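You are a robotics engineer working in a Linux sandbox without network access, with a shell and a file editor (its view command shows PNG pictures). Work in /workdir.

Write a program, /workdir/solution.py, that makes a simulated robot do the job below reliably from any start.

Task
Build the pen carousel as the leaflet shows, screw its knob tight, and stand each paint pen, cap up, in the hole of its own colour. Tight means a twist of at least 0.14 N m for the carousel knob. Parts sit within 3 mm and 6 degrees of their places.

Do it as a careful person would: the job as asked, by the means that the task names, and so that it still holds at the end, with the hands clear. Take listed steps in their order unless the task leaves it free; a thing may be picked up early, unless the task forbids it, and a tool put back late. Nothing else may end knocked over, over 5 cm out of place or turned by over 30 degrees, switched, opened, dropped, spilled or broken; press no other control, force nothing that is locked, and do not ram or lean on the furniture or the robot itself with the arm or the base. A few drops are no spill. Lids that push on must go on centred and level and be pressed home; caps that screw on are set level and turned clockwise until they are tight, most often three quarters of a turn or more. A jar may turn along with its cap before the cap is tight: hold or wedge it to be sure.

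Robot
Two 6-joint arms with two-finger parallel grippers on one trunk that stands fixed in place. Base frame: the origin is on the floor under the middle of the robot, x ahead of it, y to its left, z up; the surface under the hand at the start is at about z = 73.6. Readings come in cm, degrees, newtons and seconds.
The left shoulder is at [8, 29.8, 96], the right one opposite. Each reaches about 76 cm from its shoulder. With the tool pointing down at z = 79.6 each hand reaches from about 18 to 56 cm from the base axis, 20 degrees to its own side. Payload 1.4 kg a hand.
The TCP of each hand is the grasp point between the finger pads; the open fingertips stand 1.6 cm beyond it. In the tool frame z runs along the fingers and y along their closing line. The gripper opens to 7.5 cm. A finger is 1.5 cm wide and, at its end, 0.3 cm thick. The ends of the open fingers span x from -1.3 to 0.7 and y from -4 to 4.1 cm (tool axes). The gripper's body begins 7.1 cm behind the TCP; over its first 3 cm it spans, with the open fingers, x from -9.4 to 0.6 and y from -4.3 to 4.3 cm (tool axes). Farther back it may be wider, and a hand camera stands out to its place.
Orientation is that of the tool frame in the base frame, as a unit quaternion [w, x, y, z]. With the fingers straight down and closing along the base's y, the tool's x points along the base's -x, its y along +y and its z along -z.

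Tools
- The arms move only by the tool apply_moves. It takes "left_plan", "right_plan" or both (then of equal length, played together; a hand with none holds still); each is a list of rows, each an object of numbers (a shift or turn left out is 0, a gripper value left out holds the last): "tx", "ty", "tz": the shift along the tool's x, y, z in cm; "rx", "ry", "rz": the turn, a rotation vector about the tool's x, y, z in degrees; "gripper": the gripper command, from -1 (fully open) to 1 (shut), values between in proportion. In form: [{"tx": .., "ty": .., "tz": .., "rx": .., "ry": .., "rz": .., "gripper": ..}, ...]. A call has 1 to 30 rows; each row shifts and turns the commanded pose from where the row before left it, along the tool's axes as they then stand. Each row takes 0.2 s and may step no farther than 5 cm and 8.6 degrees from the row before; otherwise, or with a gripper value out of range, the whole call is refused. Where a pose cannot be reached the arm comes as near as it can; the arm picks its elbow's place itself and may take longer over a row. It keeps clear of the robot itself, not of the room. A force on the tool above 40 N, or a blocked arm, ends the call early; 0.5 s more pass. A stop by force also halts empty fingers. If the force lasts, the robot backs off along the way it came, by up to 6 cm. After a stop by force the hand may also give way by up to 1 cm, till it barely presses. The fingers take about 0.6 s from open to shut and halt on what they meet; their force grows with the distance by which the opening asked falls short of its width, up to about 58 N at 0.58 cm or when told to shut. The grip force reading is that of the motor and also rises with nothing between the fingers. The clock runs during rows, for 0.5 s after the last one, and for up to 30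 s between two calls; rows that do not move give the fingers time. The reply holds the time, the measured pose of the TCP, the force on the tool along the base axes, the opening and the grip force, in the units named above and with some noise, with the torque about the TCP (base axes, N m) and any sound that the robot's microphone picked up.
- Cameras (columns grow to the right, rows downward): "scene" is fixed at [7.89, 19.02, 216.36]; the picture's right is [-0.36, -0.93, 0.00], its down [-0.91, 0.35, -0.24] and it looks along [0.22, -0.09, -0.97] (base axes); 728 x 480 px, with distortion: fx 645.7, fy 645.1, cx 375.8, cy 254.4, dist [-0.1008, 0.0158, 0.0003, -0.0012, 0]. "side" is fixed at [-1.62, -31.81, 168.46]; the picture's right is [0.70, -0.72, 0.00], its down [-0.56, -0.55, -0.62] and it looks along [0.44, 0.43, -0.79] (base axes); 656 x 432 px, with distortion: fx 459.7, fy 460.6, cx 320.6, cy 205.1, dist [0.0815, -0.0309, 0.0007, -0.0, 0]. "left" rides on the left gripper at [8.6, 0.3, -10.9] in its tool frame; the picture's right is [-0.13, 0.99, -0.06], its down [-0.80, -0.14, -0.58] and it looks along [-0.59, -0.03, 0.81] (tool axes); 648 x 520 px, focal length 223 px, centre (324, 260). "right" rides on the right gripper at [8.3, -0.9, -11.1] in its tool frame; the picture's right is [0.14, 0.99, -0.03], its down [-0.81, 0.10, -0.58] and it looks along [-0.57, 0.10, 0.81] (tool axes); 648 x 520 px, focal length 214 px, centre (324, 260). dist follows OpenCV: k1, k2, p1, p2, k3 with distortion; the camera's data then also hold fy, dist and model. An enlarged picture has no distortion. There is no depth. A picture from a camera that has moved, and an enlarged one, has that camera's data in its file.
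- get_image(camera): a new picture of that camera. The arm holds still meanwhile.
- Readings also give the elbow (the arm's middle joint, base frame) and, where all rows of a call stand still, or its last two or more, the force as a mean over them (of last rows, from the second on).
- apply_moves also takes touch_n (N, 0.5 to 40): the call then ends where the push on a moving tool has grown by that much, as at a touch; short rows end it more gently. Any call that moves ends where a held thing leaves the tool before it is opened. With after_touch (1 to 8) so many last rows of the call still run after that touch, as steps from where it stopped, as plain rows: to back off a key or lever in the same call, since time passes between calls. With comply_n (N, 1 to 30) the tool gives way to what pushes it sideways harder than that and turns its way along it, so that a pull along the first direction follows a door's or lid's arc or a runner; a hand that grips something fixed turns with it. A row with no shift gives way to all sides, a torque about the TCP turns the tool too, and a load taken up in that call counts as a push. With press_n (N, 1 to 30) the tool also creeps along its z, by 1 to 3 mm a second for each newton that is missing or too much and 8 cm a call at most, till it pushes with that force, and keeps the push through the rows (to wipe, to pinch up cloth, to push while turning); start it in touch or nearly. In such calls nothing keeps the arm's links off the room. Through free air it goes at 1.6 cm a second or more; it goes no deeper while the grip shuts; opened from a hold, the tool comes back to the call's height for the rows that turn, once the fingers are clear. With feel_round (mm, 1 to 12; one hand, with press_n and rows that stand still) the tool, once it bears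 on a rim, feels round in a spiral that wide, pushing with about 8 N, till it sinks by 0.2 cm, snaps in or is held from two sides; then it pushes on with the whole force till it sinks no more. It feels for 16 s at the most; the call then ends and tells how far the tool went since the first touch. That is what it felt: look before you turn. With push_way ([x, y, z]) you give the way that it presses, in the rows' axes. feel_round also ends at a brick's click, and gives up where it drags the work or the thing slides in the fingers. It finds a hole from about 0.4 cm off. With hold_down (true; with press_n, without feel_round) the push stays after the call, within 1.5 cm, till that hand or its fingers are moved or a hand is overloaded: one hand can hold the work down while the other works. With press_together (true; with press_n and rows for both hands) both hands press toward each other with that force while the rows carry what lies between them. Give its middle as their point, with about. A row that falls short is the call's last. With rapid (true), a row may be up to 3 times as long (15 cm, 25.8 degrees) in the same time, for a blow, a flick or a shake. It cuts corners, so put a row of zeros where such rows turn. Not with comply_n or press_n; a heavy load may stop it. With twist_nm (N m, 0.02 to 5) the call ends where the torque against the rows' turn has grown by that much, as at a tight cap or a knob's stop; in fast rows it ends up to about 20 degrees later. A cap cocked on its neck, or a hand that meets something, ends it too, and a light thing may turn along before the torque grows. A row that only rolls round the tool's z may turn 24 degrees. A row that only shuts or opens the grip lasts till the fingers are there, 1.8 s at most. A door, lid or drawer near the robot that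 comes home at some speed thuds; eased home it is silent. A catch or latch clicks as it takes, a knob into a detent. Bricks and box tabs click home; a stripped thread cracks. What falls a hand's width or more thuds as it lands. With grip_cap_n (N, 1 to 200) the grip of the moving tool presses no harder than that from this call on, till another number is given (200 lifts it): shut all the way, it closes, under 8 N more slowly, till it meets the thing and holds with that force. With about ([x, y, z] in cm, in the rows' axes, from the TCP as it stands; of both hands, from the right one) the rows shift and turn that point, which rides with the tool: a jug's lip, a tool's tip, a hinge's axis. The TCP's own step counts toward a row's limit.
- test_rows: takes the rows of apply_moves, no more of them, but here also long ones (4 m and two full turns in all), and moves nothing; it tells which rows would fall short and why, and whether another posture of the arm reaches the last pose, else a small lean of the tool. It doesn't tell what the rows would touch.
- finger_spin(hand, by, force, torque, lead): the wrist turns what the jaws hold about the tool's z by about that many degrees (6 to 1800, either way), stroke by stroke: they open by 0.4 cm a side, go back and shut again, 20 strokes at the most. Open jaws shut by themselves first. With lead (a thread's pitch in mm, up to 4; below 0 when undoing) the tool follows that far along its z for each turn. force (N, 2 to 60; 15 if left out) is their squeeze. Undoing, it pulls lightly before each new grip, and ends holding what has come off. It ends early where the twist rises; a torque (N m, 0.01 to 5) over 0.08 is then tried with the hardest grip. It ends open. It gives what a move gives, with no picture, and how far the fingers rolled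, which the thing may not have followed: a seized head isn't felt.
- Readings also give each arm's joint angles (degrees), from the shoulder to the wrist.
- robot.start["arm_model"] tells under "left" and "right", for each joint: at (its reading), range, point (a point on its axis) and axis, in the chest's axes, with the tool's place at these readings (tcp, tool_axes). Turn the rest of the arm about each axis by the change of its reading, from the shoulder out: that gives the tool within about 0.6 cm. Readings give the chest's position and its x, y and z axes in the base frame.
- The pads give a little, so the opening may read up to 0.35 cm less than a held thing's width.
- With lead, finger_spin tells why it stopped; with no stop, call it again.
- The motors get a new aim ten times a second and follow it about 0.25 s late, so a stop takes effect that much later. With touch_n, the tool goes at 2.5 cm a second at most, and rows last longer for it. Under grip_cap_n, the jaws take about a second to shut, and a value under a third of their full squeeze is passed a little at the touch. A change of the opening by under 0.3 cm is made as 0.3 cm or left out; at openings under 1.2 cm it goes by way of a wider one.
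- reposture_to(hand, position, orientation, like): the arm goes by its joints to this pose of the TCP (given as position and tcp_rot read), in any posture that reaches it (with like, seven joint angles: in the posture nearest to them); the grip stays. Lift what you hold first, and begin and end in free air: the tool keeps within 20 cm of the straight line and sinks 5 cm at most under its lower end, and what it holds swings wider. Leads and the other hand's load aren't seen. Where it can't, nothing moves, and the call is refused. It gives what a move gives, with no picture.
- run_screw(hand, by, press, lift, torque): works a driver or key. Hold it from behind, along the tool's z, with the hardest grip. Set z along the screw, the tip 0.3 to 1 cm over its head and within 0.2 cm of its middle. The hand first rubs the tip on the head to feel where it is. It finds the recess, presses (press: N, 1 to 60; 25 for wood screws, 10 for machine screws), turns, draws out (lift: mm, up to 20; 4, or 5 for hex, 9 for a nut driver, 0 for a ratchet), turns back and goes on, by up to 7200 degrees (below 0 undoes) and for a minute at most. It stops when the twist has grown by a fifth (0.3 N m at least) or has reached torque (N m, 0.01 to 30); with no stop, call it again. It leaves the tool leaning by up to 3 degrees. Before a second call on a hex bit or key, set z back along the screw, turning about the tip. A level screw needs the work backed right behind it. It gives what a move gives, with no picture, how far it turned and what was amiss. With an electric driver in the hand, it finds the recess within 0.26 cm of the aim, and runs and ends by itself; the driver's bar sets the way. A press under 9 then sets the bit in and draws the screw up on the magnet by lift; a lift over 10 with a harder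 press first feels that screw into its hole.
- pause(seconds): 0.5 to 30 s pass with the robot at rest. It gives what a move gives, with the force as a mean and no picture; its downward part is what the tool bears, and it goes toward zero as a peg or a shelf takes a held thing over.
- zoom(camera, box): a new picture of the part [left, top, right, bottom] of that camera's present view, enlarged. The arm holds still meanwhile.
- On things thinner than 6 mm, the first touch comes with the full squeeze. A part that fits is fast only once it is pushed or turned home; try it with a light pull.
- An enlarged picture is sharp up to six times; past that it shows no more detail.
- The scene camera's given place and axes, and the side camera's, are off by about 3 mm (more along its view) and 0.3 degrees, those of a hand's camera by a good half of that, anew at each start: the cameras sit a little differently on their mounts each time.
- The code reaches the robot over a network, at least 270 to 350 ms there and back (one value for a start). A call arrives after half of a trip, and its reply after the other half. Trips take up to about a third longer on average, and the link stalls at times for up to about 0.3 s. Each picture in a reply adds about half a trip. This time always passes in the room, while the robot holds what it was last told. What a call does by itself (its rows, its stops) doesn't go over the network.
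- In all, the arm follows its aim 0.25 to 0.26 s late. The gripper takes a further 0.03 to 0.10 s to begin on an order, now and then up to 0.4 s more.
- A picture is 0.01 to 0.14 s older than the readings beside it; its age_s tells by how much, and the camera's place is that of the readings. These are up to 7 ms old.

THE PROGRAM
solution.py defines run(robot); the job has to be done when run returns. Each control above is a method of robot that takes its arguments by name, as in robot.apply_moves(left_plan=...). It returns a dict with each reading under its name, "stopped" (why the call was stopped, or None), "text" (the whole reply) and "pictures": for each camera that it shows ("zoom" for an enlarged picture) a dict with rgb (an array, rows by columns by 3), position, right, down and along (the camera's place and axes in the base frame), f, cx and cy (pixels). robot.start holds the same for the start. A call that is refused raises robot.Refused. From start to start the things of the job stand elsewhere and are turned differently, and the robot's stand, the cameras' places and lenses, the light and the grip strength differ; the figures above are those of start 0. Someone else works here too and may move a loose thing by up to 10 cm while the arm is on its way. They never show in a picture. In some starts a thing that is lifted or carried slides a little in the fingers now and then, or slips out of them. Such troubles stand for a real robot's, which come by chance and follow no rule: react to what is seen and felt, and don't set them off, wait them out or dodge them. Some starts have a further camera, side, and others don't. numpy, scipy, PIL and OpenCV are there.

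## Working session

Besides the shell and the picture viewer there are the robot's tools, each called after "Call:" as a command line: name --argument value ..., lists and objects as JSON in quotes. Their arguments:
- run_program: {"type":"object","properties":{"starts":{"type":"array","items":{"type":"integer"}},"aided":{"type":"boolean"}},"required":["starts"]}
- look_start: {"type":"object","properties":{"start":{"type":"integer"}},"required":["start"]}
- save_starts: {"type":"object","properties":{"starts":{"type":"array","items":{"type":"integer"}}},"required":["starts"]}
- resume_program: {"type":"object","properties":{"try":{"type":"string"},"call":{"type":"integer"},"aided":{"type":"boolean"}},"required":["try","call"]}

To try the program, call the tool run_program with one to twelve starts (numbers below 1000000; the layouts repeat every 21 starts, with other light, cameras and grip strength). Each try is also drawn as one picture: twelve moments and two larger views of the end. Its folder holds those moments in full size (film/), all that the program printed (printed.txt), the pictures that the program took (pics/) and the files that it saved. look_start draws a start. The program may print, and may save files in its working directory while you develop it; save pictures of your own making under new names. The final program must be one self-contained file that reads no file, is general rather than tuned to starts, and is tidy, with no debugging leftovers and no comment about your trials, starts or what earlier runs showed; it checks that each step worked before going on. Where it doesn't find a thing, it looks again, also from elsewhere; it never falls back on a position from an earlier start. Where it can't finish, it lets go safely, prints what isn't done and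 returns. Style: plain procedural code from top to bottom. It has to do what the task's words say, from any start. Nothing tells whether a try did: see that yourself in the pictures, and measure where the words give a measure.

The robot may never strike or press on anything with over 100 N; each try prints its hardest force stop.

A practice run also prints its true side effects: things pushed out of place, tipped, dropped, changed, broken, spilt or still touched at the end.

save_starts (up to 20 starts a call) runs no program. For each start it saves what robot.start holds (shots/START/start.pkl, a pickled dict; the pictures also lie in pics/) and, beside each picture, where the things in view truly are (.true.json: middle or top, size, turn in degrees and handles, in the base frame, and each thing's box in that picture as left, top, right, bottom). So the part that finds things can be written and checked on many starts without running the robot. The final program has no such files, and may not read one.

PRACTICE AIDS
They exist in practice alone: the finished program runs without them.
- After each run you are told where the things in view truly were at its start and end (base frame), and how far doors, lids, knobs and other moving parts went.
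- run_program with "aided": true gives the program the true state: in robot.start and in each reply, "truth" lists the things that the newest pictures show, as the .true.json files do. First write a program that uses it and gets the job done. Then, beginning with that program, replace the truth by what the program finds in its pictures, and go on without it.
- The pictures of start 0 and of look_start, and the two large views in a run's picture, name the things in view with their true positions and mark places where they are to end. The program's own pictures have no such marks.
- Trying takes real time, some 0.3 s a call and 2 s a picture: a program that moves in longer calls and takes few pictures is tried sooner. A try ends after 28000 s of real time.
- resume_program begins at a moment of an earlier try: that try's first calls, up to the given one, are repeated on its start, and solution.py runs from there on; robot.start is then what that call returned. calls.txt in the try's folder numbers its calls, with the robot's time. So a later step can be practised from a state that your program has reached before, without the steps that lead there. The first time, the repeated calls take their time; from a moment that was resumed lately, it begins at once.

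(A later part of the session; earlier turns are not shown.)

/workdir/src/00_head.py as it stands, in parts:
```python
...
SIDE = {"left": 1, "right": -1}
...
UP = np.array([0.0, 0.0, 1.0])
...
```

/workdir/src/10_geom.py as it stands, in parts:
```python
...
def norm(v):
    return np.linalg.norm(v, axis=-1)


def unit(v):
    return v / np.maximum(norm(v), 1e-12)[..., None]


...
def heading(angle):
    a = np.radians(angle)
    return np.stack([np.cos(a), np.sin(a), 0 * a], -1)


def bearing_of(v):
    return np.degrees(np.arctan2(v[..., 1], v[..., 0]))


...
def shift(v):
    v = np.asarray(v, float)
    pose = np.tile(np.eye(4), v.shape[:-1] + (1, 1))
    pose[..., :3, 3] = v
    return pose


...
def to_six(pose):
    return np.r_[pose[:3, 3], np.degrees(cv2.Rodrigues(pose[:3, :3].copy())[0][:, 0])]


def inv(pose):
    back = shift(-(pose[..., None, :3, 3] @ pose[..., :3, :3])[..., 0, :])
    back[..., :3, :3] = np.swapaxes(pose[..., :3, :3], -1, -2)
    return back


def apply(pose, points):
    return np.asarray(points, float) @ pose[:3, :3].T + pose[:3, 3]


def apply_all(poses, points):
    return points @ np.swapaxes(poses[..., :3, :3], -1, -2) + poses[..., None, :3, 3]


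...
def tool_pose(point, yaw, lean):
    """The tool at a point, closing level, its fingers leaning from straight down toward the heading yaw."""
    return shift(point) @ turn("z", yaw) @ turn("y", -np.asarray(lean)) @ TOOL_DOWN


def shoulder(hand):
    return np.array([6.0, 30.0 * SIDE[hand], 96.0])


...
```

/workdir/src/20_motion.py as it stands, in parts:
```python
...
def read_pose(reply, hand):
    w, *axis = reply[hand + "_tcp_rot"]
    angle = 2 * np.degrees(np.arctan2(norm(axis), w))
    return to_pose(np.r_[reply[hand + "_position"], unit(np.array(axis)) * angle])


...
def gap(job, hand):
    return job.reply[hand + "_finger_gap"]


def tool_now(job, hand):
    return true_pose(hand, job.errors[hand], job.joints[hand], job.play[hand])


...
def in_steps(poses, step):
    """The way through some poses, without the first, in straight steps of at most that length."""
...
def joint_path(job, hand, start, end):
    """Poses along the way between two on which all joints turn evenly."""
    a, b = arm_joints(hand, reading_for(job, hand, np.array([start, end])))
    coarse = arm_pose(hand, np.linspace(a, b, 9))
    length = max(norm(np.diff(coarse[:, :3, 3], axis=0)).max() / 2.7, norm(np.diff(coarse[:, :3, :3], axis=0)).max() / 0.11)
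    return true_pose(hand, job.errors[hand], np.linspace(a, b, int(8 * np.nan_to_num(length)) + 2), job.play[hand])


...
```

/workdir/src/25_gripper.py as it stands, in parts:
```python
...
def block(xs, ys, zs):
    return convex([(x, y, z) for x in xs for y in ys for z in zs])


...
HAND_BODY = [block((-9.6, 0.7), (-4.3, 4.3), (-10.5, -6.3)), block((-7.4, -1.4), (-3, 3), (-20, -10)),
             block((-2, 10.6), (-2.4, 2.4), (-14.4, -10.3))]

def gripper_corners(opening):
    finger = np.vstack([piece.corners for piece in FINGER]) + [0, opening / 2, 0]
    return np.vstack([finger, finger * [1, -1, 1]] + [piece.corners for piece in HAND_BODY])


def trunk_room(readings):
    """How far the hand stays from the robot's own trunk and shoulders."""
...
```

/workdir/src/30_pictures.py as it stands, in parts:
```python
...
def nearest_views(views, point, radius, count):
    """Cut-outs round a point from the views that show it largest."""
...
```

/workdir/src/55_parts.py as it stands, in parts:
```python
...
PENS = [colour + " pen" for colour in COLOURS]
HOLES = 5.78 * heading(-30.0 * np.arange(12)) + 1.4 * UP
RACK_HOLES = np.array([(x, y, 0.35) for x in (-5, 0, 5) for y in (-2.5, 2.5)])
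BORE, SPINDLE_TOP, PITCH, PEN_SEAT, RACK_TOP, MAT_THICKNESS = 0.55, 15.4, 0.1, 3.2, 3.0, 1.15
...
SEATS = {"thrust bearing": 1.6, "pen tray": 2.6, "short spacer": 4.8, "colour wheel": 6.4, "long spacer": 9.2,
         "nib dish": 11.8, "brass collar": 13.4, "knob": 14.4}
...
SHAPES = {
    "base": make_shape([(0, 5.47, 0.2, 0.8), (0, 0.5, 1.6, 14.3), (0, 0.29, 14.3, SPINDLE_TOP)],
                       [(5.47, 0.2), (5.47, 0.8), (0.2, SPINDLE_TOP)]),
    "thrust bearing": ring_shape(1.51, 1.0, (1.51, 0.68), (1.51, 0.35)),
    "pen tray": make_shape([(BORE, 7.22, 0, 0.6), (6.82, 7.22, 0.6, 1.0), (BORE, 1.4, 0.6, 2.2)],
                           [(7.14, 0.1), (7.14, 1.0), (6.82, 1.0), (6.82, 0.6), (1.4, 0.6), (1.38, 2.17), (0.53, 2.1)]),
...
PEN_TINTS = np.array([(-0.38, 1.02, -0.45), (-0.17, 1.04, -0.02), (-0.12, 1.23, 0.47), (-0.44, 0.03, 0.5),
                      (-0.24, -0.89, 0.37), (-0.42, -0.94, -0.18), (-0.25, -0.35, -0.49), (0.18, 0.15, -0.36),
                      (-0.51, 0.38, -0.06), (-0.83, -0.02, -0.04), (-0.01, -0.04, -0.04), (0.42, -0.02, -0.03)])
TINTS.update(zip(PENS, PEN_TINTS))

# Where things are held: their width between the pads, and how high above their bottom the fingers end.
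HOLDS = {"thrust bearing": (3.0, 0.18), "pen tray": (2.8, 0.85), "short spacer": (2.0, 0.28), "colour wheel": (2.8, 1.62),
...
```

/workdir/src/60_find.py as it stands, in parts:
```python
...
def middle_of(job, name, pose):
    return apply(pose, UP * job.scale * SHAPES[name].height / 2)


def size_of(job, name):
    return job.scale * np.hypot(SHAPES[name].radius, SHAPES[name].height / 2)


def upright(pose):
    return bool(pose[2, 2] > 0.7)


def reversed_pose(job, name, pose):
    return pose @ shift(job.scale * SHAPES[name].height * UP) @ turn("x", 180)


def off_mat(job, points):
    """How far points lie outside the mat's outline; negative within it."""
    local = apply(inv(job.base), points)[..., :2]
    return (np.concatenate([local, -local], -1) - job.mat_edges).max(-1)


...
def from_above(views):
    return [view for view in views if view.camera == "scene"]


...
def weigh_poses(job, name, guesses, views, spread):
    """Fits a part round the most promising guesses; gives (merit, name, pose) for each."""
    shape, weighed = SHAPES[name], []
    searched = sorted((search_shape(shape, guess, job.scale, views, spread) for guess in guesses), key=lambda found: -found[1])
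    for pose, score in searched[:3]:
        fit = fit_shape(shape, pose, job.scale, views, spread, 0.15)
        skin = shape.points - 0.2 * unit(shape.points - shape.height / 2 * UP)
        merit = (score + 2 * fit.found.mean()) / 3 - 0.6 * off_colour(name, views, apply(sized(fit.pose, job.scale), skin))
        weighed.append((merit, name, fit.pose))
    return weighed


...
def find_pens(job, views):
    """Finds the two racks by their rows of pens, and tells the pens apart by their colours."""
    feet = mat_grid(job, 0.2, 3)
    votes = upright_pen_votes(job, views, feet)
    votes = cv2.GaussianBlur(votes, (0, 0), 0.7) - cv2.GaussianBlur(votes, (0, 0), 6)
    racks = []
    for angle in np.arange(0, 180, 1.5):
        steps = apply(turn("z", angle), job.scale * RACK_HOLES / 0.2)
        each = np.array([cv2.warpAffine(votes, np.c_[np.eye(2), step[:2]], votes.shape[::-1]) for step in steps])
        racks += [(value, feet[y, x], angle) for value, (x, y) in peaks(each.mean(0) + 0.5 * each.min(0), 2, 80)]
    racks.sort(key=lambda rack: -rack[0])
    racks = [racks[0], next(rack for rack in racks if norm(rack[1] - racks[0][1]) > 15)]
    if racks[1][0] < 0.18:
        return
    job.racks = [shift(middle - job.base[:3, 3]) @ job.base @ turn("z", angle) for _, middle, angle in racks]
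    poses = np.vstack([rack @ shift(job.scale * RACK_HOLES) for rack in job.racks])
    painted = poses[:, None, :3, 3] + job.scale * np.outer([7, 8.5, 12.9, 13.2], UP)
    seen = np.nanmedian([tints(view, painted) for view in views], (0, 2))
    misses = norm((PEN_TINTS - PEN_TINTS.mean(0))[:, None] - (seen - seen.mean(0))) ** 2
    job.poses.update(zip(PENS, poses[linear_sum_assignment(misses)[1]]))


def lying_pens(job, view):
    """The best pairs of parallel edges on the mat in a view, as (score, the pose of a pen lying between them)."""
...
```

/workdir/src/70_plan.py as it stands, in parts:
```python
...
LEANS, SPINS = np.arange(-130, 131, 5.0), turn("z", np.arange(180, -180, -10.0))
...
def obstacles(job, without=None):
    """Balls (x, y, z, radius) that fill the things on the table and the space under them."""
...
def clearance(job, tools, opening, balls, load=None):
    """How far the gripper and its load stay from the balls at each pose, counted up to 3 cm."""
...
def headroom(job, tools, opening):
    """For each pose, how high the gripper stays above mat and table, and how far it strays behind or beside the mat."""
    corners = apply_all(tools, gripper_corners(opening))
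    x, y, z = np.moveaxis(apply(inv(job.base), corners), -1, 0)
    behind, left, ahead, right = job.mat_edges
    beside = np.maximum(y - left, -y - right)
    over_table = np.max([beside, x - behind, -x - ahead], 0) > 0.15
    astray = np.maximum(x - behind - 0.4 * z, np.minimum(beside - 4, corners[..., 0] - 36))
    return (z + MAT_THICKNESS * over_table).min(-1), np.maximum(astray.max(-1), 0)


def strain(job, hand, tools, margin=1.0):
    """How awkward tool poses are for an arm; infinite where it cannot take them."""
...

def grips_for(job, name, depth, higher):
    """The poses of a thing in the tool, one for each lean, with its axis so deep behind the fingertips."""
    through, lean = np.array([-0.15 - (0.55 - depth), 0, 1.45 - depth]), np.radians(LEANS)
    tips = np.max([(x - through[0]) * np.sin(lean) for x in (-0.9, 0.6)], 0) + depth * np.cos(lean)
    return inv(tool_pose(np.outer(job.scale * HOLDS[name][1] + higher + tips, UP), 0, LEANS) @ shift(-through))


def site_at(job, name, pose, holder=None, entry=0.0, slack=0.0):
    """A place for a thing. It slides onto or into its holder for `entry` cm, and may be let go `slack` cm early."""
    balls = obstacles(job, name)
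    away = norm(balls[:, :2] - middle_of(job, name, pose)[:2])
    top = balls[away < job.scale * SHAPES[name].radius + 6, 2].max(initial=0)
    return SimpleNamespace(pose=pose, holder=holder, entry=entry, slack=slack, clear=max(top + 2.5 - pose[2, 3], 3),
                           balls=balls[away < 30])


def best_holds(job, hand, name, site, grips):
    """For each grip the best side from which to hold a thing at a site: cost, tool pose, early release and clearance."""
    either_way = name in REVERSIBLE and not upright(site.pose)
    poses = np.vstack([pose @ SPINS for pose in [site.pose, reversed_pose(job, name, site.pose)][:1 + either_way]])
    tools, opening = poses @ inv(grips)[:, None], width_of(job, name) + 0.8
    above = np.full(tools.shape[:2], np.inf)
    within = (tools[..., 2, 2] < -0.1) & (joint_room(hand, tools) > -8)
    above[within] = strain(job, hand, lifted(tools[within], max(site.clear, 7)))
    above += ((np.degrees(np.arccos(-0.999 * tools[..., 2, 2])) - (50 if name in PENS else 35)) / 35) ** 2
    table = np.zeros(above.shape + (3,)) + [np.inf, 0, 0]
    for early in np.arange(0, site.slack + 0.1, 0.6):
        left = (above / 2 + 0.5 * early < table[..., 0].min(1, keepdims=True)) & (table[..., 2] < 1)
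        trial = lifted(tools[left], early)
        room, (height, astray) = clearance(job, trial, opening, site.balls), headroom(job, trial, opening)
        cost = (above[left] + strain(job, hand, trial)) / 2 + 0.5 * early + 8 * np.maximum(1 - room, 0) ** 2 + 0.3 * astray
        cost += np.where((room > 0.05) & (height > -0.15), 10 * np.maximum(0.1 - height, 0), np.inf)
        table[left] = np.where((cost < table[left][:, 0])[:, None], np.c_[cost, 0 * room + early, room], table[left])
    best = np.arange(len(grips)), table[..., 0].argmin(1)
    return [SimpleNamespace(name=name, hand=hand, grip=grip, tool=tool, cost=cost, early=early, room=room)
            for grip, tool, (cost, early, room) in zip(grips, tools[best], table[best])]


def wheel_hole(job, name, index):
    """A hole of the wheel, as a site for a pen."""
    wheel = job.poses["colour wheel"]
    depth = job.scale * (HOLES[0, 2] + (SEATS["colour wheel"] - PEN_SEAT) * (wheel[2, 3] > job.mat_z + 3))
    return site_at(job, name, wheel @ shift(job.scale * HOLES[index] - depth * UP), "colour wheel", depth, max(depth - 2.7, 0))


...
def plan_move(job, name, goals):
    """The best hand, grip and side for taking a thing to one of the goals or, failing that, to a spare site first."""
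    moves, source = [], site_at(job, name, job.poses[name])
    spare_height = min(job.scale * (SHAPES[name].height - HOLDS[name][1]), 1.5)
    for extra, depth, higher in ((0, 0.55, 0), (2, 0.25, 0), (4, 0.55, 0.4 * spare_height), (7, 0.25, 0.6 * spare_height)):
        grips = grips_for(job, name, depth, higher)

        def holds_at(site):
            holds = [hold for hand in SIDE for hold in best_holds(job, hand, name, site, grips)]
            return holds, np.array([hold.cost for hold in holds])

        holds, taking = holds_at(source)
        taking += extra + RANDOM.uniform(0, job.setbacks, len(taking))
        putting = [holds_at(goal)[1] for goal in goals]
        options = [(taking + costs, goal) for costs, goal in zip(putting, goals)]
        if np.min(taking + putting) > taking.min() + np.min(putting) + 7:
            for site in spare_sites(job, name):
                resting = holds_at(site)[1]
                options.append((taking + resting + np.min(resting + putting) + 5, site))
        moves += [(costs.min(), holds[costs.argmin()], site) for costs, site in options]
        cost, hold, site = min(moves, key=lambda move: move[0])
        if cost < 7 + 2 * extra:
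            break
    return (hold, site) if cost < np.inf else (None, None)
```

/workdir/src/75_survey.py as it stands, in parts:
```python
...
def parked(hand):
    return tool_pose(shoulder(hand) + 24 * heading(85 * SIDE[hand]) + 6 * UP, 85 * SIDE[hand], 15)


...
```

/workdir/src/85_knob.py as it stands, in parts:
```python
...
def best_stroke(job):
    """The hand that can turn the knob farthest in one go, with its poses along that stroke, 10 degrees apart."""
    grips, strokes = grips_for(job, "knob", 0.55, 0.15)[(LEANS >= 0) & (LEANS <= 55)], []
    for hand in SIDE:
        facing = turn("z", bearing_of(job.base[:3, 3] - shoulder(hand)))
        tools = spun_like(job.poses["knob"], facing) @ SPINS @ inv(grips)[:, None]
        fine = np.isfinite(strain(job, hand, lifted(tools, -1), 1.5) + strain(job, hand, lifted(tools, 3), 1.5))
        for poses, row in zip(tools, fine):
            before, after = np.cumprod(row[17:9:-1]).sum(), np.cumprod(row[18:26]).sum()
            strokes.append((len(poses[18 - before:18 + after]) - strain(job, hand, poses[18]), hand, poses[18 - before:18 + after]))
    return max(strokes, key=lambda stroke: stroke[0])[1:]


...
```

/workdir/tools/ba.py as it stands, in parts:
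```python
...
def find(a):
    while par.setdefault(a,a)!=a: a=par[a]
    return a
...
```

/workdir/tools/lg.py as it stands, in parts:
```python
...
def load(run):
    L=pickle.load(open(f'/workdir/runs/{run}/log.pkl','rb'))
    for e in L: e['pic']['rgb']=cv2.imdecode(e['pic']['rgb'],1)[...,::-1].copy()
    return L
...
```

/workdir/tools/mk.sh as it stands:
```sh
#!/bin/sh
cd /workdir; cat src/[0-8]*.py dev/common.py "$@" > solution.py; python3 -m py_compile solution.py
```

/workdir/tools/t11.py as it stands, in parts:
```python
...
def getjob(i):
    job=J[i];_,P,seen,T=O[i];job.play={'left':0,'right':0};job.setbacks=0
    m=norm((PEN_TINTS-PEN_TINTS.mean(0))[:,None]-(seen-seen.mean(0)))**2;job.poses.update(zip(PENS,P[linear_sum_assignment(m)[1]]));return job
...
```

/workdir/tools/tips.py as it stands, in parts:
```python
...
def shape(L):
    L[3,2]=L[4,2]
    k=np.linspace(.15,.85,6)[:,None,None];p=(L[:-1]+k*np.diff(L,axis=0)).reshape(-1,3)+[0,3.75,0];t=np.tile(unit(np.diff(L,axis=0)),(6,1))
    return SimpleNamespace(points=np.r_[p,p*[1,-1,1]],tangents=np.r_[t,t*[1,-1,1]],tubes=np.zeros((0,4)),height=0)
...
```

```bash
cd /workdir && python3 - <<'EOF'
p='src/70_plan.py';s=open(p).read()
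a=s.index("def grips_for");b=s.index("def site_at")
s=s[:a]+'''def grips_for(job, name, x=-0.15, z=0.9, higher=0.0):
    """The poses of a thing in the tool, one for each lean, with its axis through the point (x, 0, z)."""
    lean = np.radians(LEANS)
    tips = np.max([(corner - x) * np.sin(lean) for corner in (-0.9, 0.6)], 0) + (1.45 - z) * np.cos(lean)
    return inv(tool_pose(np.outer(job.scale * HOLDS[name][1] + higher + tips, UP), 0, LEANS) @ shift([-x, 0, -z]))


'''+s[b:]
s=s.replace('''    for extra, depth, higher in ((0, 0.55, 0), (2, 0.25, 0), (4, 0.55, 0.4 * spare_height), (7, 0.25, 0.6 * spare_height)):
        grips = grips_for(job, name, depth, higher)
''','''    for extra, x, z, higher in ((0, -0.15, 0.9, 0), (2, 0.15, 1.15, 0), (2, -0.4, 1.15, 0), (3, -0.15, 0.9, 0.5 * spare_height)):
        grips = grips_for(job, name, x, z, higher)
''').replace("max(site.clear, 7)","max(site.clear, 5)").replace("if cost < 7 + 2 * extra:","if cost < 7 + extra:")
open(p,'w').write(s)
p='src/25_gripper.py';s=open(p).read()
s=s.replace("block((-2, 10.6), (-2.4, 2.4), (-14.4, -10.3))","block((-2, 10.5), (-2.1, 2.1), (-14.1, -10.5))")
open(p,'w').write(s)
p='src/85_knob.py';s=open(p).read()
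s=s.replace('''    grips, strokes = grips_for(job, "knob", 0.55, 0.15)[(LEANS >= 0) & (LEANS <= 55)], []''','''    usable = (LEANS >= 0) & (LEANS <= 55)
    grips, strokes = grips_for(job, "knob", higher=0.15)[usable], []''').replace("for poses, row in zip(tools, fine):","for lean, poses, row in zip(LEANS[usable], tools, fine):").replace('''            strokes.append((len(poses[18 - before:18 + after]) - strain(job, hand, poses[18]), hand, poses[18 - before:18 + after]))''','''            merit = before + after - strain(job, hand, poses[18]) - ((lean - 22) / 12) ** 2
            strokes.append((merit, hand, poses[18 - before:18 + after]))''')
open(p,'w').write(s)
EOF
cd tools; export OPENBLAS_NUM_THREADS=1; (timeout 550 python3 t11.py 5 0 1 4 6  > a.txt 2>&1 & timeout 550 python3 t11.py 5 11 12 14 17 > b.txt 2>&1; wait; cat a.txt b.txt | cut -c1-700)
```

```text
0 10.6 r50 l50 l40 l35 l35 r35 l35 l35 [l140@25] l45 l45 l35 l55 r60 r60 l50 r50 l45 l50 l60 r45 
1 9.6 l50 l50 l70 r35 r35 r40 r35 r35 [l120@35] r50 l50 r55 l45 r35 r45 l35 l40 l45 r55 r45 r40 
4 8.7 r50 l50 l35 l35 l35 l40 l30 l35 [l140@25] l45 l75 l30 r65 r60 l50 r55 l45 l55 l50 l45 l55 
    orange  l75 c2.0+3.2 rm0.8/0.7 e0.0 J5 -44/-60
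6 13.2 r55 l50 r-55 r35 l35 l35 r30 r35 [l140@35] r50 l45 l50 l50 l75 r40 r40 l40 r50 l40 r50 l45 
    short s r-55 c3.9+4.8 rm0.7/0.8 e2.4 J5 -16/-54
11 17.4 r55 r50 r50 r50 r35 r50 r50 l35 r35 l35 r35 r35 [r110@35] l50 r50 r50 l50 r55 l45 l50 l45 r50 r50 l50 r45 
    short spacer NOPLAN orange pen | short spacer NOPLAN yellow pen
12 24.4 l55 l50 r40 r35 r35 l35 r40 l-90 r80 [l120@35] l45 r50 l50 r50 r45 l50 r55 l45 l65 l45 l40 r50 
    knob l-90 c0.6+0.4 rm3.0/3.0 e0.0 J5 -5/18 VIA[35.  5. 77.][-0.3  1.  -0. ]
14 11.9 l50 r50 l45 r35 r35 l35 l45 l35 [r120@35] r50 r40 r45 l35 r50 l45 l55 r50 l50 l50 r50 l35 
17 10.0 r55 r50 r40 r35 l35 r35 l30 r35 [l120@30] l50 r50 r50 r50 l50 l45 l50 r55 r35 l55 l50 r50 
```

```bash
cd /workdir && python3 - <<'EOF'
p='src/70_plan.py';s=open(p).read()
s=s.replace('''    corners = apply_all(tools, gripper_corners(opening))
''','''    corners, doubt = apply_all(tools, gripper_corners(opening)), 0.05 * np.maximum(-gripper_corners(opening)[:, 2], 0)
''').replace("(z + MAT_THICKNESS * over_table).min(-1)","(z + MAT_THICKNESS * over_table - doubt).min(-1)")
open(p,'w').write(s)
p='src/60_find.py';s=open(p).read()
s+='''    holes = [rack @ shift(hole) for rack in job.racks for hole in job.scale * RACK_HOLES]
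    holes += [job.poses["colour wheel"] @ shift(hole - hole_depth(job) * UP) for hole in job.scale * HOLES]
    lying = sorted((found for view in from_above(views) for found in lying_pens(job, view)), key=lambda found: -found[0])
    taken, finds = [middle_of(job, pen, job.poses[pen]) for pen in PENS if pen in job.poses], []
    for pose in holes + [pose for score, pose in lying if score > 0.25]:
        middle = middle_of(job, name, pose)
        if len(taken) < 32 and off_mat(job, middle) < 12 and all(norm(middle - other) > 2 for other in taken):
            taken.append(middle)
            guesses, spread = [pose], [0.15, 0.15, 0.5, 2, 2, 0, 0]
            if not upright(pose):
                guesses, spread = [pose, reversed_pose(job, name, pose)], [0.5, 0.5, 0.4, 3, 3, 3, 0]
            near = nearest_views(views, middle, size_of(job, name), 6)
            finds += weigh_poses(job, name, guesses, near, spread) if near else []
    merit, _, pose = max(finds, key=lambda find: find[0], default=(0, name, None))
    if merit > 0.3:
        job.poses[name] = pose
'''
s=s.replace('''def off_mat(''','''def hole_depth(job):
    """How deep a pen goes into the wheel, on the mat or on the spindle."""
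    return job.scale * (HOLES[0, 2] + (SEATS["colour wheel"] - PEN_SEAT) * (job.poses["colour wheel"][2, 3] > job.mat_z + 3))


def off_mat(''')
s=s.replace('''        skin = shape.points - 0.2 * unit(shape.points - shape.height / 2 * UP)
''','').replace('''    shape, weighed = SHAPES[name], []
''','''    shape, weighed = SHAPES[name], []
    skin = PEN_PAINT if name in PENS else shape.points - 0.2 * unit(shape.points - shape.height / 2 * UP)
''').replace("job.scale * np.outer([7, 8.5, 12.9, 13.2], UP)","job.scale * PEN_PAINT[-4:]")
open(p,'w').write(s)
p='src/55_parts.py';s=open(p).read()
s=s.replace("TINTS.update(zip(PENS, PEN_TINTS))\n","TINTS.update(zip(PENS, PEN_TINTS))\nPEN_PAINT = np.outer([2, 3.4, 5.5, 7, 8.5, 12.9, 13.2], UP)\n")
open(p,'w').write(s)
p='src/70_plan.py';s=open(p).read()
s=s.replace('''    wheel = job.poses["colour wheel"]
    depth = job.scale * (HOLES[0, 2] + (SEATS["colour wheel"] - PEN_SEAT) * (wheel[2, 3] > job.mat_z + 3))
''','''    wheel, depth = job.poses["colour wheel"], hole_depth(job)
''')
open(p,'w').write(s)
EOF
cat > dev/common.py <<'EOF'


# ---- dev helpers
import pickle, time, faulthandler, resource, os, traceback
np.set_printoptions(precision=2, suppress=True, linewidth=200)
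try: resource.setrlimit(resource.RLIMIT_CPU, (900, 920))
except ValueError: pass
_fh = open('hang.txt', 'w')
def watchdog(seconds): faulthandler.dump_traceback_later(seconds, exit=True, file=_fh)
watchdog(6000)
DEV = SimpleNamespace(calls=0, views=0, truth={}, t0=time.time(), job=None)
def log(*a):
    with open('log.txt', 'a') as f: print(f'[{DEV.calls} v{DEV.views - 1}]', *[round(float(x), 2) if isinstance(x, (float, np.floating)) else x for x in a], file=f)
class Proxy:
    def __init__(s, robot): s.r = robot; s.start = robot.start; s.Refused = robot.Refused
    def __getattr__(s, name):
        def call(**kw):
            r = getattr(s.r, name)(**kw); DEV.calls += 1
            for t in r.get('truth') or []: DEV.truth[t['name'].replace(' paint', '')] = dict(t, at=DEV.calls)
            if 'left_position' in r:
                with open('moves.txt', 'a') as f:
                    for h in SIDE:
                        if h + '_plan' in kw or kw.get('hand') == h:
                            more = {k: v for k, v in r.items() if not k.startswith(('left_', 'right_', 'chest')) and k not in ('t', 'text', 'pictures', 'stopped', 'truth')}
                            print(DEV.calls, h[0], len(kw.get(h + '_plan', [])), {k: v for k, v in kw.items() if 'plan' not in k} or '', r[h + '_position'], 'lag', (DEV.job.command[h] - read_pose(r, h))[:3, 3], 'F', r.get(h + '_mean force', r[h + '_force']), 'M', r[h + '_wrist_torque'], 'gap', r[h + '_finger_gap'], r[h + '_gripper_force'], r['stopped'] or '', more or '', file=f)
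                            if r['stopped'] or more: log('  !!', r['stopped'], more)
            return r
        return call
_take_view = take_view
def take_view(job, camera, box=None):
    view = _take_view(job, camera, box)
    d = dict(vars(view)); d['rgb'] = cv2.imencode('.jpg', view.rgb[..., ::-1], [cv2.IMWRITE_JPEG_QUALITY, 97, cv2.IMWRITE_JPEG_SAMPLING_FACTOR, cv2.IMWRITE_JPEG_SAMPLING_FACTOR_444])[1]; d['tag'] = DEV.calls; d['truth'] = dict(DEV.truth)
    with open('views.pkl', 'ab') as f: pickle.dump(d, f)
    view.index = DEV.views; DEV.views += 1
    return view
def checkpoint(job, name):
    with open('cps.pkl', 'ab') as f: pickle.dump(({k: v for k, v in vars(job).items() if k not in ('robot', 'lenses', 'reply')}, DEV.calls, name), f)
def restore(robot, run, call):
    job = SimpleNamespace(robot=Proxy(robot), lenses=pickle.load(open(f'/workdir/runs/{run}/lenses.pkl', 'rb')), reply=robot.start); DEV.job = job
    pickle.dump(job.lenses, open('lenses.pkl', 'wb'))
    with open(f'/workdir/runs/{run}/cps.pkl', 'rb') as f:
        for _ in range(1000):
            d, DEV.calls, name = pickle.load(f)
            if DEV.calls == call: vars(job).update(d); return job
def vs_truth(name, pose):
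    t = DEV.truth.get(name)
    return f"truth d{middle_of(DEV.job, name, pose) - t['centre']} tilt {t['tilt']}" if t and t['at'] == DEV.calls else ''
def spy(after=None, before=None):
    def deco(name):
        f = globals()[name]
        def g(*a, **k):
            pre = before(*a, **k) if before else None
            r = f(*a, **k)
            if after: after(r, pre, *a, **k)
            return r
        globals()[name] = g
    return deco
def _lean(g): return round(np.degrees(np.arctan2(-g[0, 2], -g[2, 2])))
def _new(job, pre, robot): job.robot = Proxy(robot); DEV.job = job; pickle.dump(job.lenses, open('lenses.pkl', 'wb'))
spy(_new)('new_job')
DEV.fits = []
spy(lambda r, pre, *a, **k: DEV.fits.append(r))('locate')
spy(lambda r, pre, *a: log('bundle miss', r[1], len(a[2])))('adjust_bundle')
spy(lambda r, pre, job: (checkpoint(job, 'survey'), log('survey', r, r and (to_six(job.base), round(job.scale, 3), job.mat_edges, [n for n in [*SEATS, *PENS] if n not in job.poses]))))('survey')
spy(lambda r, pre, job, n, f: log('done' if r else 'FAILED', n, 'tries', job.setbacks, 'cpu', time.process_time(), 'wall', time.time() - DEV.t0, 'MB', resource.getrusage(0).ru_maxrss // 1000),
    lambda job, n, f: (checkpoint(job, n), log('BRING', n, f.__name__)))('bring')
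spy(lambda r, pre, job, n, goals: log(' plan', r[0] and (r[0].hand, _lean(r[0].grip), round(float(r[0].cost), 1), round(float(r[0].room), 1), r[1].holder, r[1].pose[:3, 3])))('plan_move')
spy(lambda r, pre, job, n, guesses, views, spread: log('  sighted' if r is not None else '  UNSEEN', n, views[-1].camera[0], DEV.fits[-1].found, 'moved', middle_of(job, n, DEV.fits[-1].pose) - middle_of(job, n, guesses[0]), to_six(inv(guesses[0]) @ DEV.fits[-1].pose)[3:], vs_truth(n, DEV.fits[-1].pose)))('sighted')
spy(lambda r, pre, job, load, view, spreads: log('  grip', np.array([f.found[0] for f in DEV.fits[-2:]]), 'moved', (tool_now(job, load.hand) @ (load.grip - pre))[:3, 3], to_six(load.grip @ inv(pre))[3:], 'gap', gap(job, load.hand), vs_truth(load.name, tool_now(job, load.hand) @ load.grip)), lambda job, load, *a: load.grip)('measure_grip')
spy(lambda r, pre, job, hand, tool, foot: log('  lowered' if r else '  STUCK', DEV.calls - pre, apply(tool_now(job, hand), foot) - apply(tool, foot)), lambda *a: DEV.calls)('lower')
spy(lambda r, pre, job, hand, tool: r or log('  BLOCKED', (tool_now(job, hand) - tool)[:3, 3]))('reach_down')
spy(lambda r, pre, *a, **k: r or log('  NO TRAVEL'))('travel')
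spy(lambda r, pre, job, hold: r or log('  NO PICK gap', gap(job, hold.hand)))('pick_up')
spy(lambda r, pre, job, n, thorough: log(' SEARCH', n, thorough, n in job.poses and (job.poses[n][:3, 3], job.poses[n][:3, 2], vs_truth(n, job.poses[n]))), lambda job, n, t: checkpoint(job, 'search'))('search')
spy(lambda r, pre, job, hand, stroke, force: log('  final twist', r, force))('final_twist')
spy(lambda r, pre, job: log('tightened', r, DEV.calls - pre[1]), lambda job: (checkpoint(job, 'tighten'), DEV.calls))('tighten')
spy(lambda r, pre, job: log('  wheel turned', None if r is None else to_six(r)[5]))('follow_wheel')
spy(lambda r, pre, job: (checkpoint(job, 'end'), log('END', r)))('do_job')
EOF
cat > tools/t14.py <<'EOF'
from t11 import *
for i in J:
    job=getjob(i);balls=obstacles(job);o=[]
    for hand,side in SIDE.items():
        cur=parked(hand);W=[]
        for (x,y,z,lean,yaw) in VIEWPOINTS:
            point = apply(job.base, [x, side * y, z]);azimuth = bearing_of(point - shoulder(hand))
            poses = tool_pose(point - np.outer(sorted(range(-12, 30), key=abs), heading(azimuth)), azimuth + side * yaw, lean)
            poses = poses[np.isfinite(strain(job, hand, poses))]
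            if len(poses): W.append(joint_path(job,hand,cur,poses[0]));cur=poses[0]
        n=len(W);W=np.vstack(W+[joint_path(job,hand,cur,parked(hand))]);h,a=headroom(job,W,7.5)
        o.append((n,len(W),len(in_steps(W,3)),float(h.min().round(1)),float(a.max().round(1)),float(clearance(job,W,7.5,balls).min().round(1)),float(trunk_room(W).min().round(1))))
    print(i%21,o)
EOF
cd tools; python3 t14.py; cd ..; tools/mk.sh; df -h /workdir | tail -1; du -sh runs
```

```text
0 [(12, 139, 138, 20.2, 0.0, 3.0, 10.2), (12, 151, 150, 19.7, 5.5, 3.0, 9.3)]
1 [(12, 143, 142, 19.8, 1.5, 3.0, 7.2), (12, 148, 147, 20.1, 5.9, 3.0, 12.3)]
2 [(12, 127, 126, 20.2, 0.0, 3.0, 3.3), (12, 170, 169, 19.7, 15.1, 3.0, 9.2)]
3 [(12, 130, 129, 20.1, 0.0, 3.0, 6.8), (12, 162, 161, 19.9, 12.5, 3.0, 12.3)]
4 [(12, 141, 140, 20.1, 2.0, 3.0, 12.3), (12, 154, 153, 19.9, 9.8, 3.0, 12.3)]
5 [(12, 148, 147, 20.1, 7.6, 3.0, 12.3), (12, 143, 142, 19.8, 0.9, 3.0, 7.9)]
6 [(12, 144, 143, 19.8, 1.5, 3.0, 7.7), (12, 142, 141, 20.1, 5.4, 3.0, 12.3)]
7 [(12, 131, 130, 20.0, 0.0, 3.0, 4.8), (12, 159, 158, 20.0, 12.9, 3.0, 12.3)]
8 [(12, 140, 139, 20.0, 3.1, 3.0, 9.3), (12, 143, 142, 19.8, 2.8, 3.0, 7.6)]
9 [(12, 141, 140, 20.1, 4.1, 3.0, 12.3), (12, 147, 146, 19.8, 4.5, 3.0, 8.7)]
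10 [(12, 136, 135, 20.1, 0.0, 3.0, 9.7), (12, 158, 157, 19.7, 8.0, 3.0, 11.0)]
11 [(12, 144, 143, 19.8, 3.6, 3.0, 8.4), (12, 141, 140, 20.1, 4.2, 3.0, 12.3)]
12 [(12, 140, 139, 20.1, 3.5, 3.0, 12.3), (12, 143, 142, 19.9, 4.9, 3.0, 10.0)]
13 [(12, 143, 142, 20.1, 2.6, 3.0, 12.3), (12, 150, 149, 19.8, 6.1, 3.0, 10.2)]
14 [(12, 142, 141, 20.1, 4.4, 3.0, 12.3), (12, 144, 143, 19.8, 3.7, 3.0, 8.3)]
15 [(12, 145, 144, 20.1, 3.2, 3.0, 12.3), (12, 148, 147, 19.7, 4.7, 3.0, 9.0)]
16 [(12, 124, 123, 20.2, 0.0, 3.0, 4.6), (12, 178, 177, 19.9, 19.4, 3.0, 9.2)]
17 [(12, 141, 140, 20.0, 3.2, 3.0, 9.6), (12, 140, 139, 20.0, 3.9, 3.0, 9.7)]
18 [(12, 149, 148, 20.0, 8.0, 3.0, 12.3), (12, 140, 139, 20.0, 0.6, 3.0, 10.4)]
19 [(12, 136, 135, 20.1, 0.0, 3.0, 9.3), (12, 153, 152, 19.7, 7.8, 3.0, 11.9)]
/dev/vda        252G  2.7G   79G   4% /
1.1G	runs
```

Call:
run_program --starts '[0,1,11]' --aided true

```text
start 0: the program crashed; ended at 262 s after 122 calls; force stops 0; side effects: ca race is still touched; picture: runs/016_start0/film.png
truly, at the start (base frame, cm): thrust bearing middle [35.2, 16.2, 75.3], turned 35.0 degrees; pen tray middle [51.9, 28.0, 75.8], turned 15.0 degrees; short spacer middle [34.3, 11.7, 75.5], turned 39.0 degrees; colour wheel middle [47.7, -6.0, 76.1], turned -146.0 degrees; long spacer middle [34.3, 20.9, 76.0], turned 82.0 degrees; nib dish middle [29.8, 27.8, 75.5], turned 86.0 degrees; brass collar middle [33.3, 5.5, 75.3], turned 163.0 degrees; red paint pen middle [57.8, 44.0, 81.9], turned 124.0 degrees; orange paint pen middle [61.7, 41.0, 81.9], turned -54.0 degrees; yellow paint pen middle [53.9, 47.1, 81.9], turned -20.0 degrees; green paint pen middle [40.0, -22.2, 81.9], turned 115.0 degrees; teal paint pen middle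 [50.9, -23.9, 81.9], turned -70.0 degrees; blue paint pen middle [41.5, -26.9, 81.9], turned 111.0 degrees; purple paint pen middle [50.8, 43.2, 81.9], turned 168.0 degrees; pink paint pen middle [44.7, -20.7, 81.9], turned -1.0 degrees; brown paint pen middle [54.7, 40.1, 81.9], turned -113.0 degrees
truly, at the end (base frame, cm): thrust bearing middle [46.5, 10.4, 88.1], turned 27.0 degrees; pen tray middle [51.9, 28.0, 75.8], turned 15.0 degrees; short spacer middle [34.3, 11.7, 75.5], turned 39.0 degrees; colour wheel middle [47.7, -6.0, 76.1], turned -146.0 degrees; long spacer middle [34.3, 20.9, 76.0], turned 82.0 degrees; nib dish middle [29.8, 27.8, 75.5], turned 86.0 degrees; brass collar middle [33.3, 5.5, 75.3], turned 163.0 degrees; red paint pen middle [57.8, 44.0, 81.9], turned 124.0 degrees; orange paint pen middle [61.7, 41.0, 81.9], turned -54.0 degrees; yellow paint pen middle [53.9, 47.1, 81.9], turned -20.0 degrees; green paint pen middle [40.0, -22.2, 81.9], turned 115.0 degrees; teal paint pen middle [50.9, -23.9, 81.9], turned -70.0 degrees; blue paint pen middle [41.5, -26.9, 81.9], turned 111.0 degrees; purple paint pen middle [50.8, 43.2, 81.9], turned 168.0 degrees; pink paint pen middle [44.7, -20.7, 81.9], turned -1.0 degrees; brown paint pen middle [54.7, 40.1, 81.9], turned -113.0 degrees
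Traceback (most recent call last):
  File "solution.py", line 1708, in run
    undone = do_job(job)
  File "solution.py", line 1765, in g
    r = f(*a, **k)
  File "solution.py", line 1694, in do_job
    if not bring(job, name, home_sites):
           ~~~~~^^^^^^^^^^^^^^^^^^^^^^^
  File "solution.py", line 1765, in g
    r = f(*a, **k)
  File "solution.py", line 1587, in bring
    put_down(job, hold, site if motion is None else site_at(job, name, motion @ site.pose, site.holder, site.entry, site.slack))
    ~~~~~~~~^^^^^^^^^^^^^^^^^^^^^^^^^^^^^^^^^^^^^^^^^^^^^^^^^^^^^^^^^^^^^^^^^^^^^^^^^^^^^^^^^^^^^^^^^^^^^^^^^^^^^^^^^^^^^^^^^^^^
  File "solution.py", line 1543, in put_down
    site = min(spare_sites(job, name), default=site,
               ~~~~~~~~~~~^^^^^^^^^^^
  File "solution.py", line 1256, in spare_sites
    if spots and not upright(job.poses[name]):
                             ~~~~~~~~~^^^^^^
KeyError: 'thrust bearing'

start 1: the program crashed; ended at 264 s after 119 calls; force stops 0; side effects: ca race is still touched; picture: runs/016_start1/film.png
truly, at the start (base frame, cm): thrust bearing middle [38.0, 0.6, 74.8], turned 76.0 degrees; pen tray middle [50.8, 17.6, 75.4], turned 29.0 degrees; short spacer middle [25.9, 9.9, 74.1], turned 108.0 degrees; colour wheel middle [58.1, -16.7, 75.7], turned -154.0 degrees; long spacer middle [36.1, 5.5, 75.6], turned -128.0 degrees; nib dish middle [32.7, 25.0, 75.1], turned 15.0 degrees; brass collar middle [37.9, -3.0, 74.8], turned 102.0 degrees; red paint pen middle [54.3, -31.3, 81.4], turned -102.0 degrees; orange paint pen middle [46.9, 37.6, 81.4], turned 159.0 degrees; yellow paint pen middle [59.3, -30.7, 81.4], turned 29.0 degrees; green paint pen middle [37.3, 35.3, 81.4], turned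 120.0 degrees; teal paint pen middle [59.9, -35.6, 81.4], turned -92.0 degrees; blue paint pen middle [64.8, -35.0, 81.4], turned 45.0 degrees; purple paint pen middle [42.1, 36.5, 81.4], turned -61.0 degrees; pink paint pen middle [43.3, 31.6, 81.4], turned -178.0 degrees; brown paint pen middle [48.1, 32.8, 81.4], turned 83.0 degrees
truly, at the end (base frame, cm): thrust bearing middle [49.8, 1.6, 88.7], turned 54.0 degrees; pen tray middle [50.8, 17.6, 75.4], turned 29.0 degrees; short spacer middle [25.9, 9.9, 74.1], turned 108.0 degrees; colour wheel middle [58.1, -16.7, 75.7], turned -154.0 degrees; long spacer middle [36.1, 5.5, 75.6], turned -128.0 degrees; nib dish middle [32.7, 25.0, 75.1], turned 15.0 degrees; brass collar middle [37.9, -3.0, 74.8], turned 102.0 degrees; red paint pen middle [54.3, -31.3, 81.4], turned -102.0 degrees; orange paint pen middle [46.9, 37.6, 81.4], turned 159.0 degrees; yellow paint pen middle [59.2, -30.7, 81.4], turned 29.0 degrees; green paint pen middle [37.3, 35.3, 81.4], turned 120.0 degrees; teal paint pen middle [59.9, -35.6, 81.4], turned -92.0 degrees; blue paint pen middle [64.8, -35.0, 81.4], turned 45.0 degrees; purple paint pen middle [42.1, 36.4, 81.4], turned -61.0 degrees; pink paint pen middle [43.3, 31.6, 81.4], turned -178.0 degrees; brown paint pen middle [48.1, 32.8, 81.4], turned 83.0 degrees
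Traceback (most recent call last):
  File "solution.py", line 1708, in run
    undone = do_job(job)
  File "solution.py", line 1765, in g
    r = f(*a, **k)
  File "solution.py", line 1694, in do_job
    if not bring(job, name, home_sites):
           ~~~~~^^^^^^^^^^^^^^^^^^^^^^^
  File "solution.py", line 1765, in g
    r = f(*a, **k)
  File "solution.py", line 1587, in bring
    put_down(job, hold, site if motion is None else site_at(job, name, motion @ site.pose, site.holder, site.entry, site.slack))
    ~~~~~~~~^^^^^^^^^^^^^^^^^^^^^^^^^^^^^^^^^^^^^^^^^^^^^^^^^^^^^^^^^^^^^^^^^^^^^^^^^^^^^^^^^^^^^^^^^^^^^^^^^^^^^^^^^^^^^^^^^^^^
  File "solution.py", line 1543, in put_down
    site = min(spare_sites(job, name), default=site,
               ~~~~~~~~~~~^^^^^^^^^^^
  File "solution.py", line 1256, in spare_sites
    if spots and not upright(job.poses[name]):
                             ~~~~~~~~~^^^^^^
KeyError: 'thrust bearing'

start 11: the program ran to its end; ended at 815 s after 406 calls; force stops 0; side effects: none; picture: runs/016_start11/film.png
truly, at the start (base frame, cm): thrust bearing middle [39.6, 0.7, 75.1], turned 68.0 degrees; pen tray middle [54.5, -17.3, 75.8], turned 77.0 degrees; short spacer middle [65.2, -32.7, 75.4], turned 61.0 degrees; colour wheel middle [49.8, 16.8, 76.1], turned -165.0 degrees; long spacer middle [36.9, 8.3, 76.0], turned -63.0 degrees; nib dish middle [30.5, 2.6, 75.4], turned 109.0 degrees; brass collar middle [38.5, -8.6, 75.1], turned 78.0 degrees; red paint pen middle [52.5, 29.6, 82.0], turned -105.0 degrees; orange paint pen middle [58.4, -34.0, 82.0], turned 101.0 degrees; yellow paint pen middle [57.8, -28.9, 82.0], turned -66.0 degrees; green paint pen middle [42.6, 35.4, 82.0], turned 95.0 degrees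; teal paint pen middle [53.8, -39.7, 82.0], turned -17.0 degrees; blue paint pen middle [42.2, 30.2, 82.0], turned -71.0 degrees; purple paint pen middle [52.8, 34.7, 82.0], turned 112.0 degrees; pink paint pen middle [47.4, 29.9, 82.0], turned 130.0 degrees; brown paint pen middle [52.7, -29.4, 82.0], turned -4.0 degrees
truly, at the end (base frame, cm): thrust bearing middle [48.9, -1.9, 76.8], turned 66.0 degrees; pen tray middle [48.9, -1.9, 78.4], turned 103.0 degrees; short spacer middle [48.9, -1.9, 80.4], turned 118.0 degrees; colour wheel middle [48.9, -1.9, 82.6], turned 177.0 degrees; long spacer middle [48.9, -1.9, 85.4], turned -76.0 degrees; nib dish middle [48.9, -1.9, 87.6], turned 127.0 degrees; brass collar middle [48.9, -1.9, 88.9], turned 84.0 degrees; red paint pen middle [52.5, 29.6, 82.0], turned -105.0 degrees; orange paint pen middle [58.3, -34.0, 82.0], turned 107.0 degrees; yellow paint pen middle [57.7, -28.8, 82.0], turned -66.0 degrees; green paint pen middle [42.6, 35.4, 82.0], turned 95.0 degrees; teal paint pen middle [53.8, -39.7, 82.0], turned -17.0 degrees; blue paint pen middle [42.2, 30.2, 82.0], turned -71.0 degrees; purple paint pen middle [52.8, 34.7, 82.0], turned 112.0 degrees; pink paint pen middle [47.4, 29.9, 82.0], turned 130.0 degrees; brown paint pen middle [52.7, -29.4, 82.0], turned -4.0 degrees
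Not done: the knob is not tight and the pens are not in place
```

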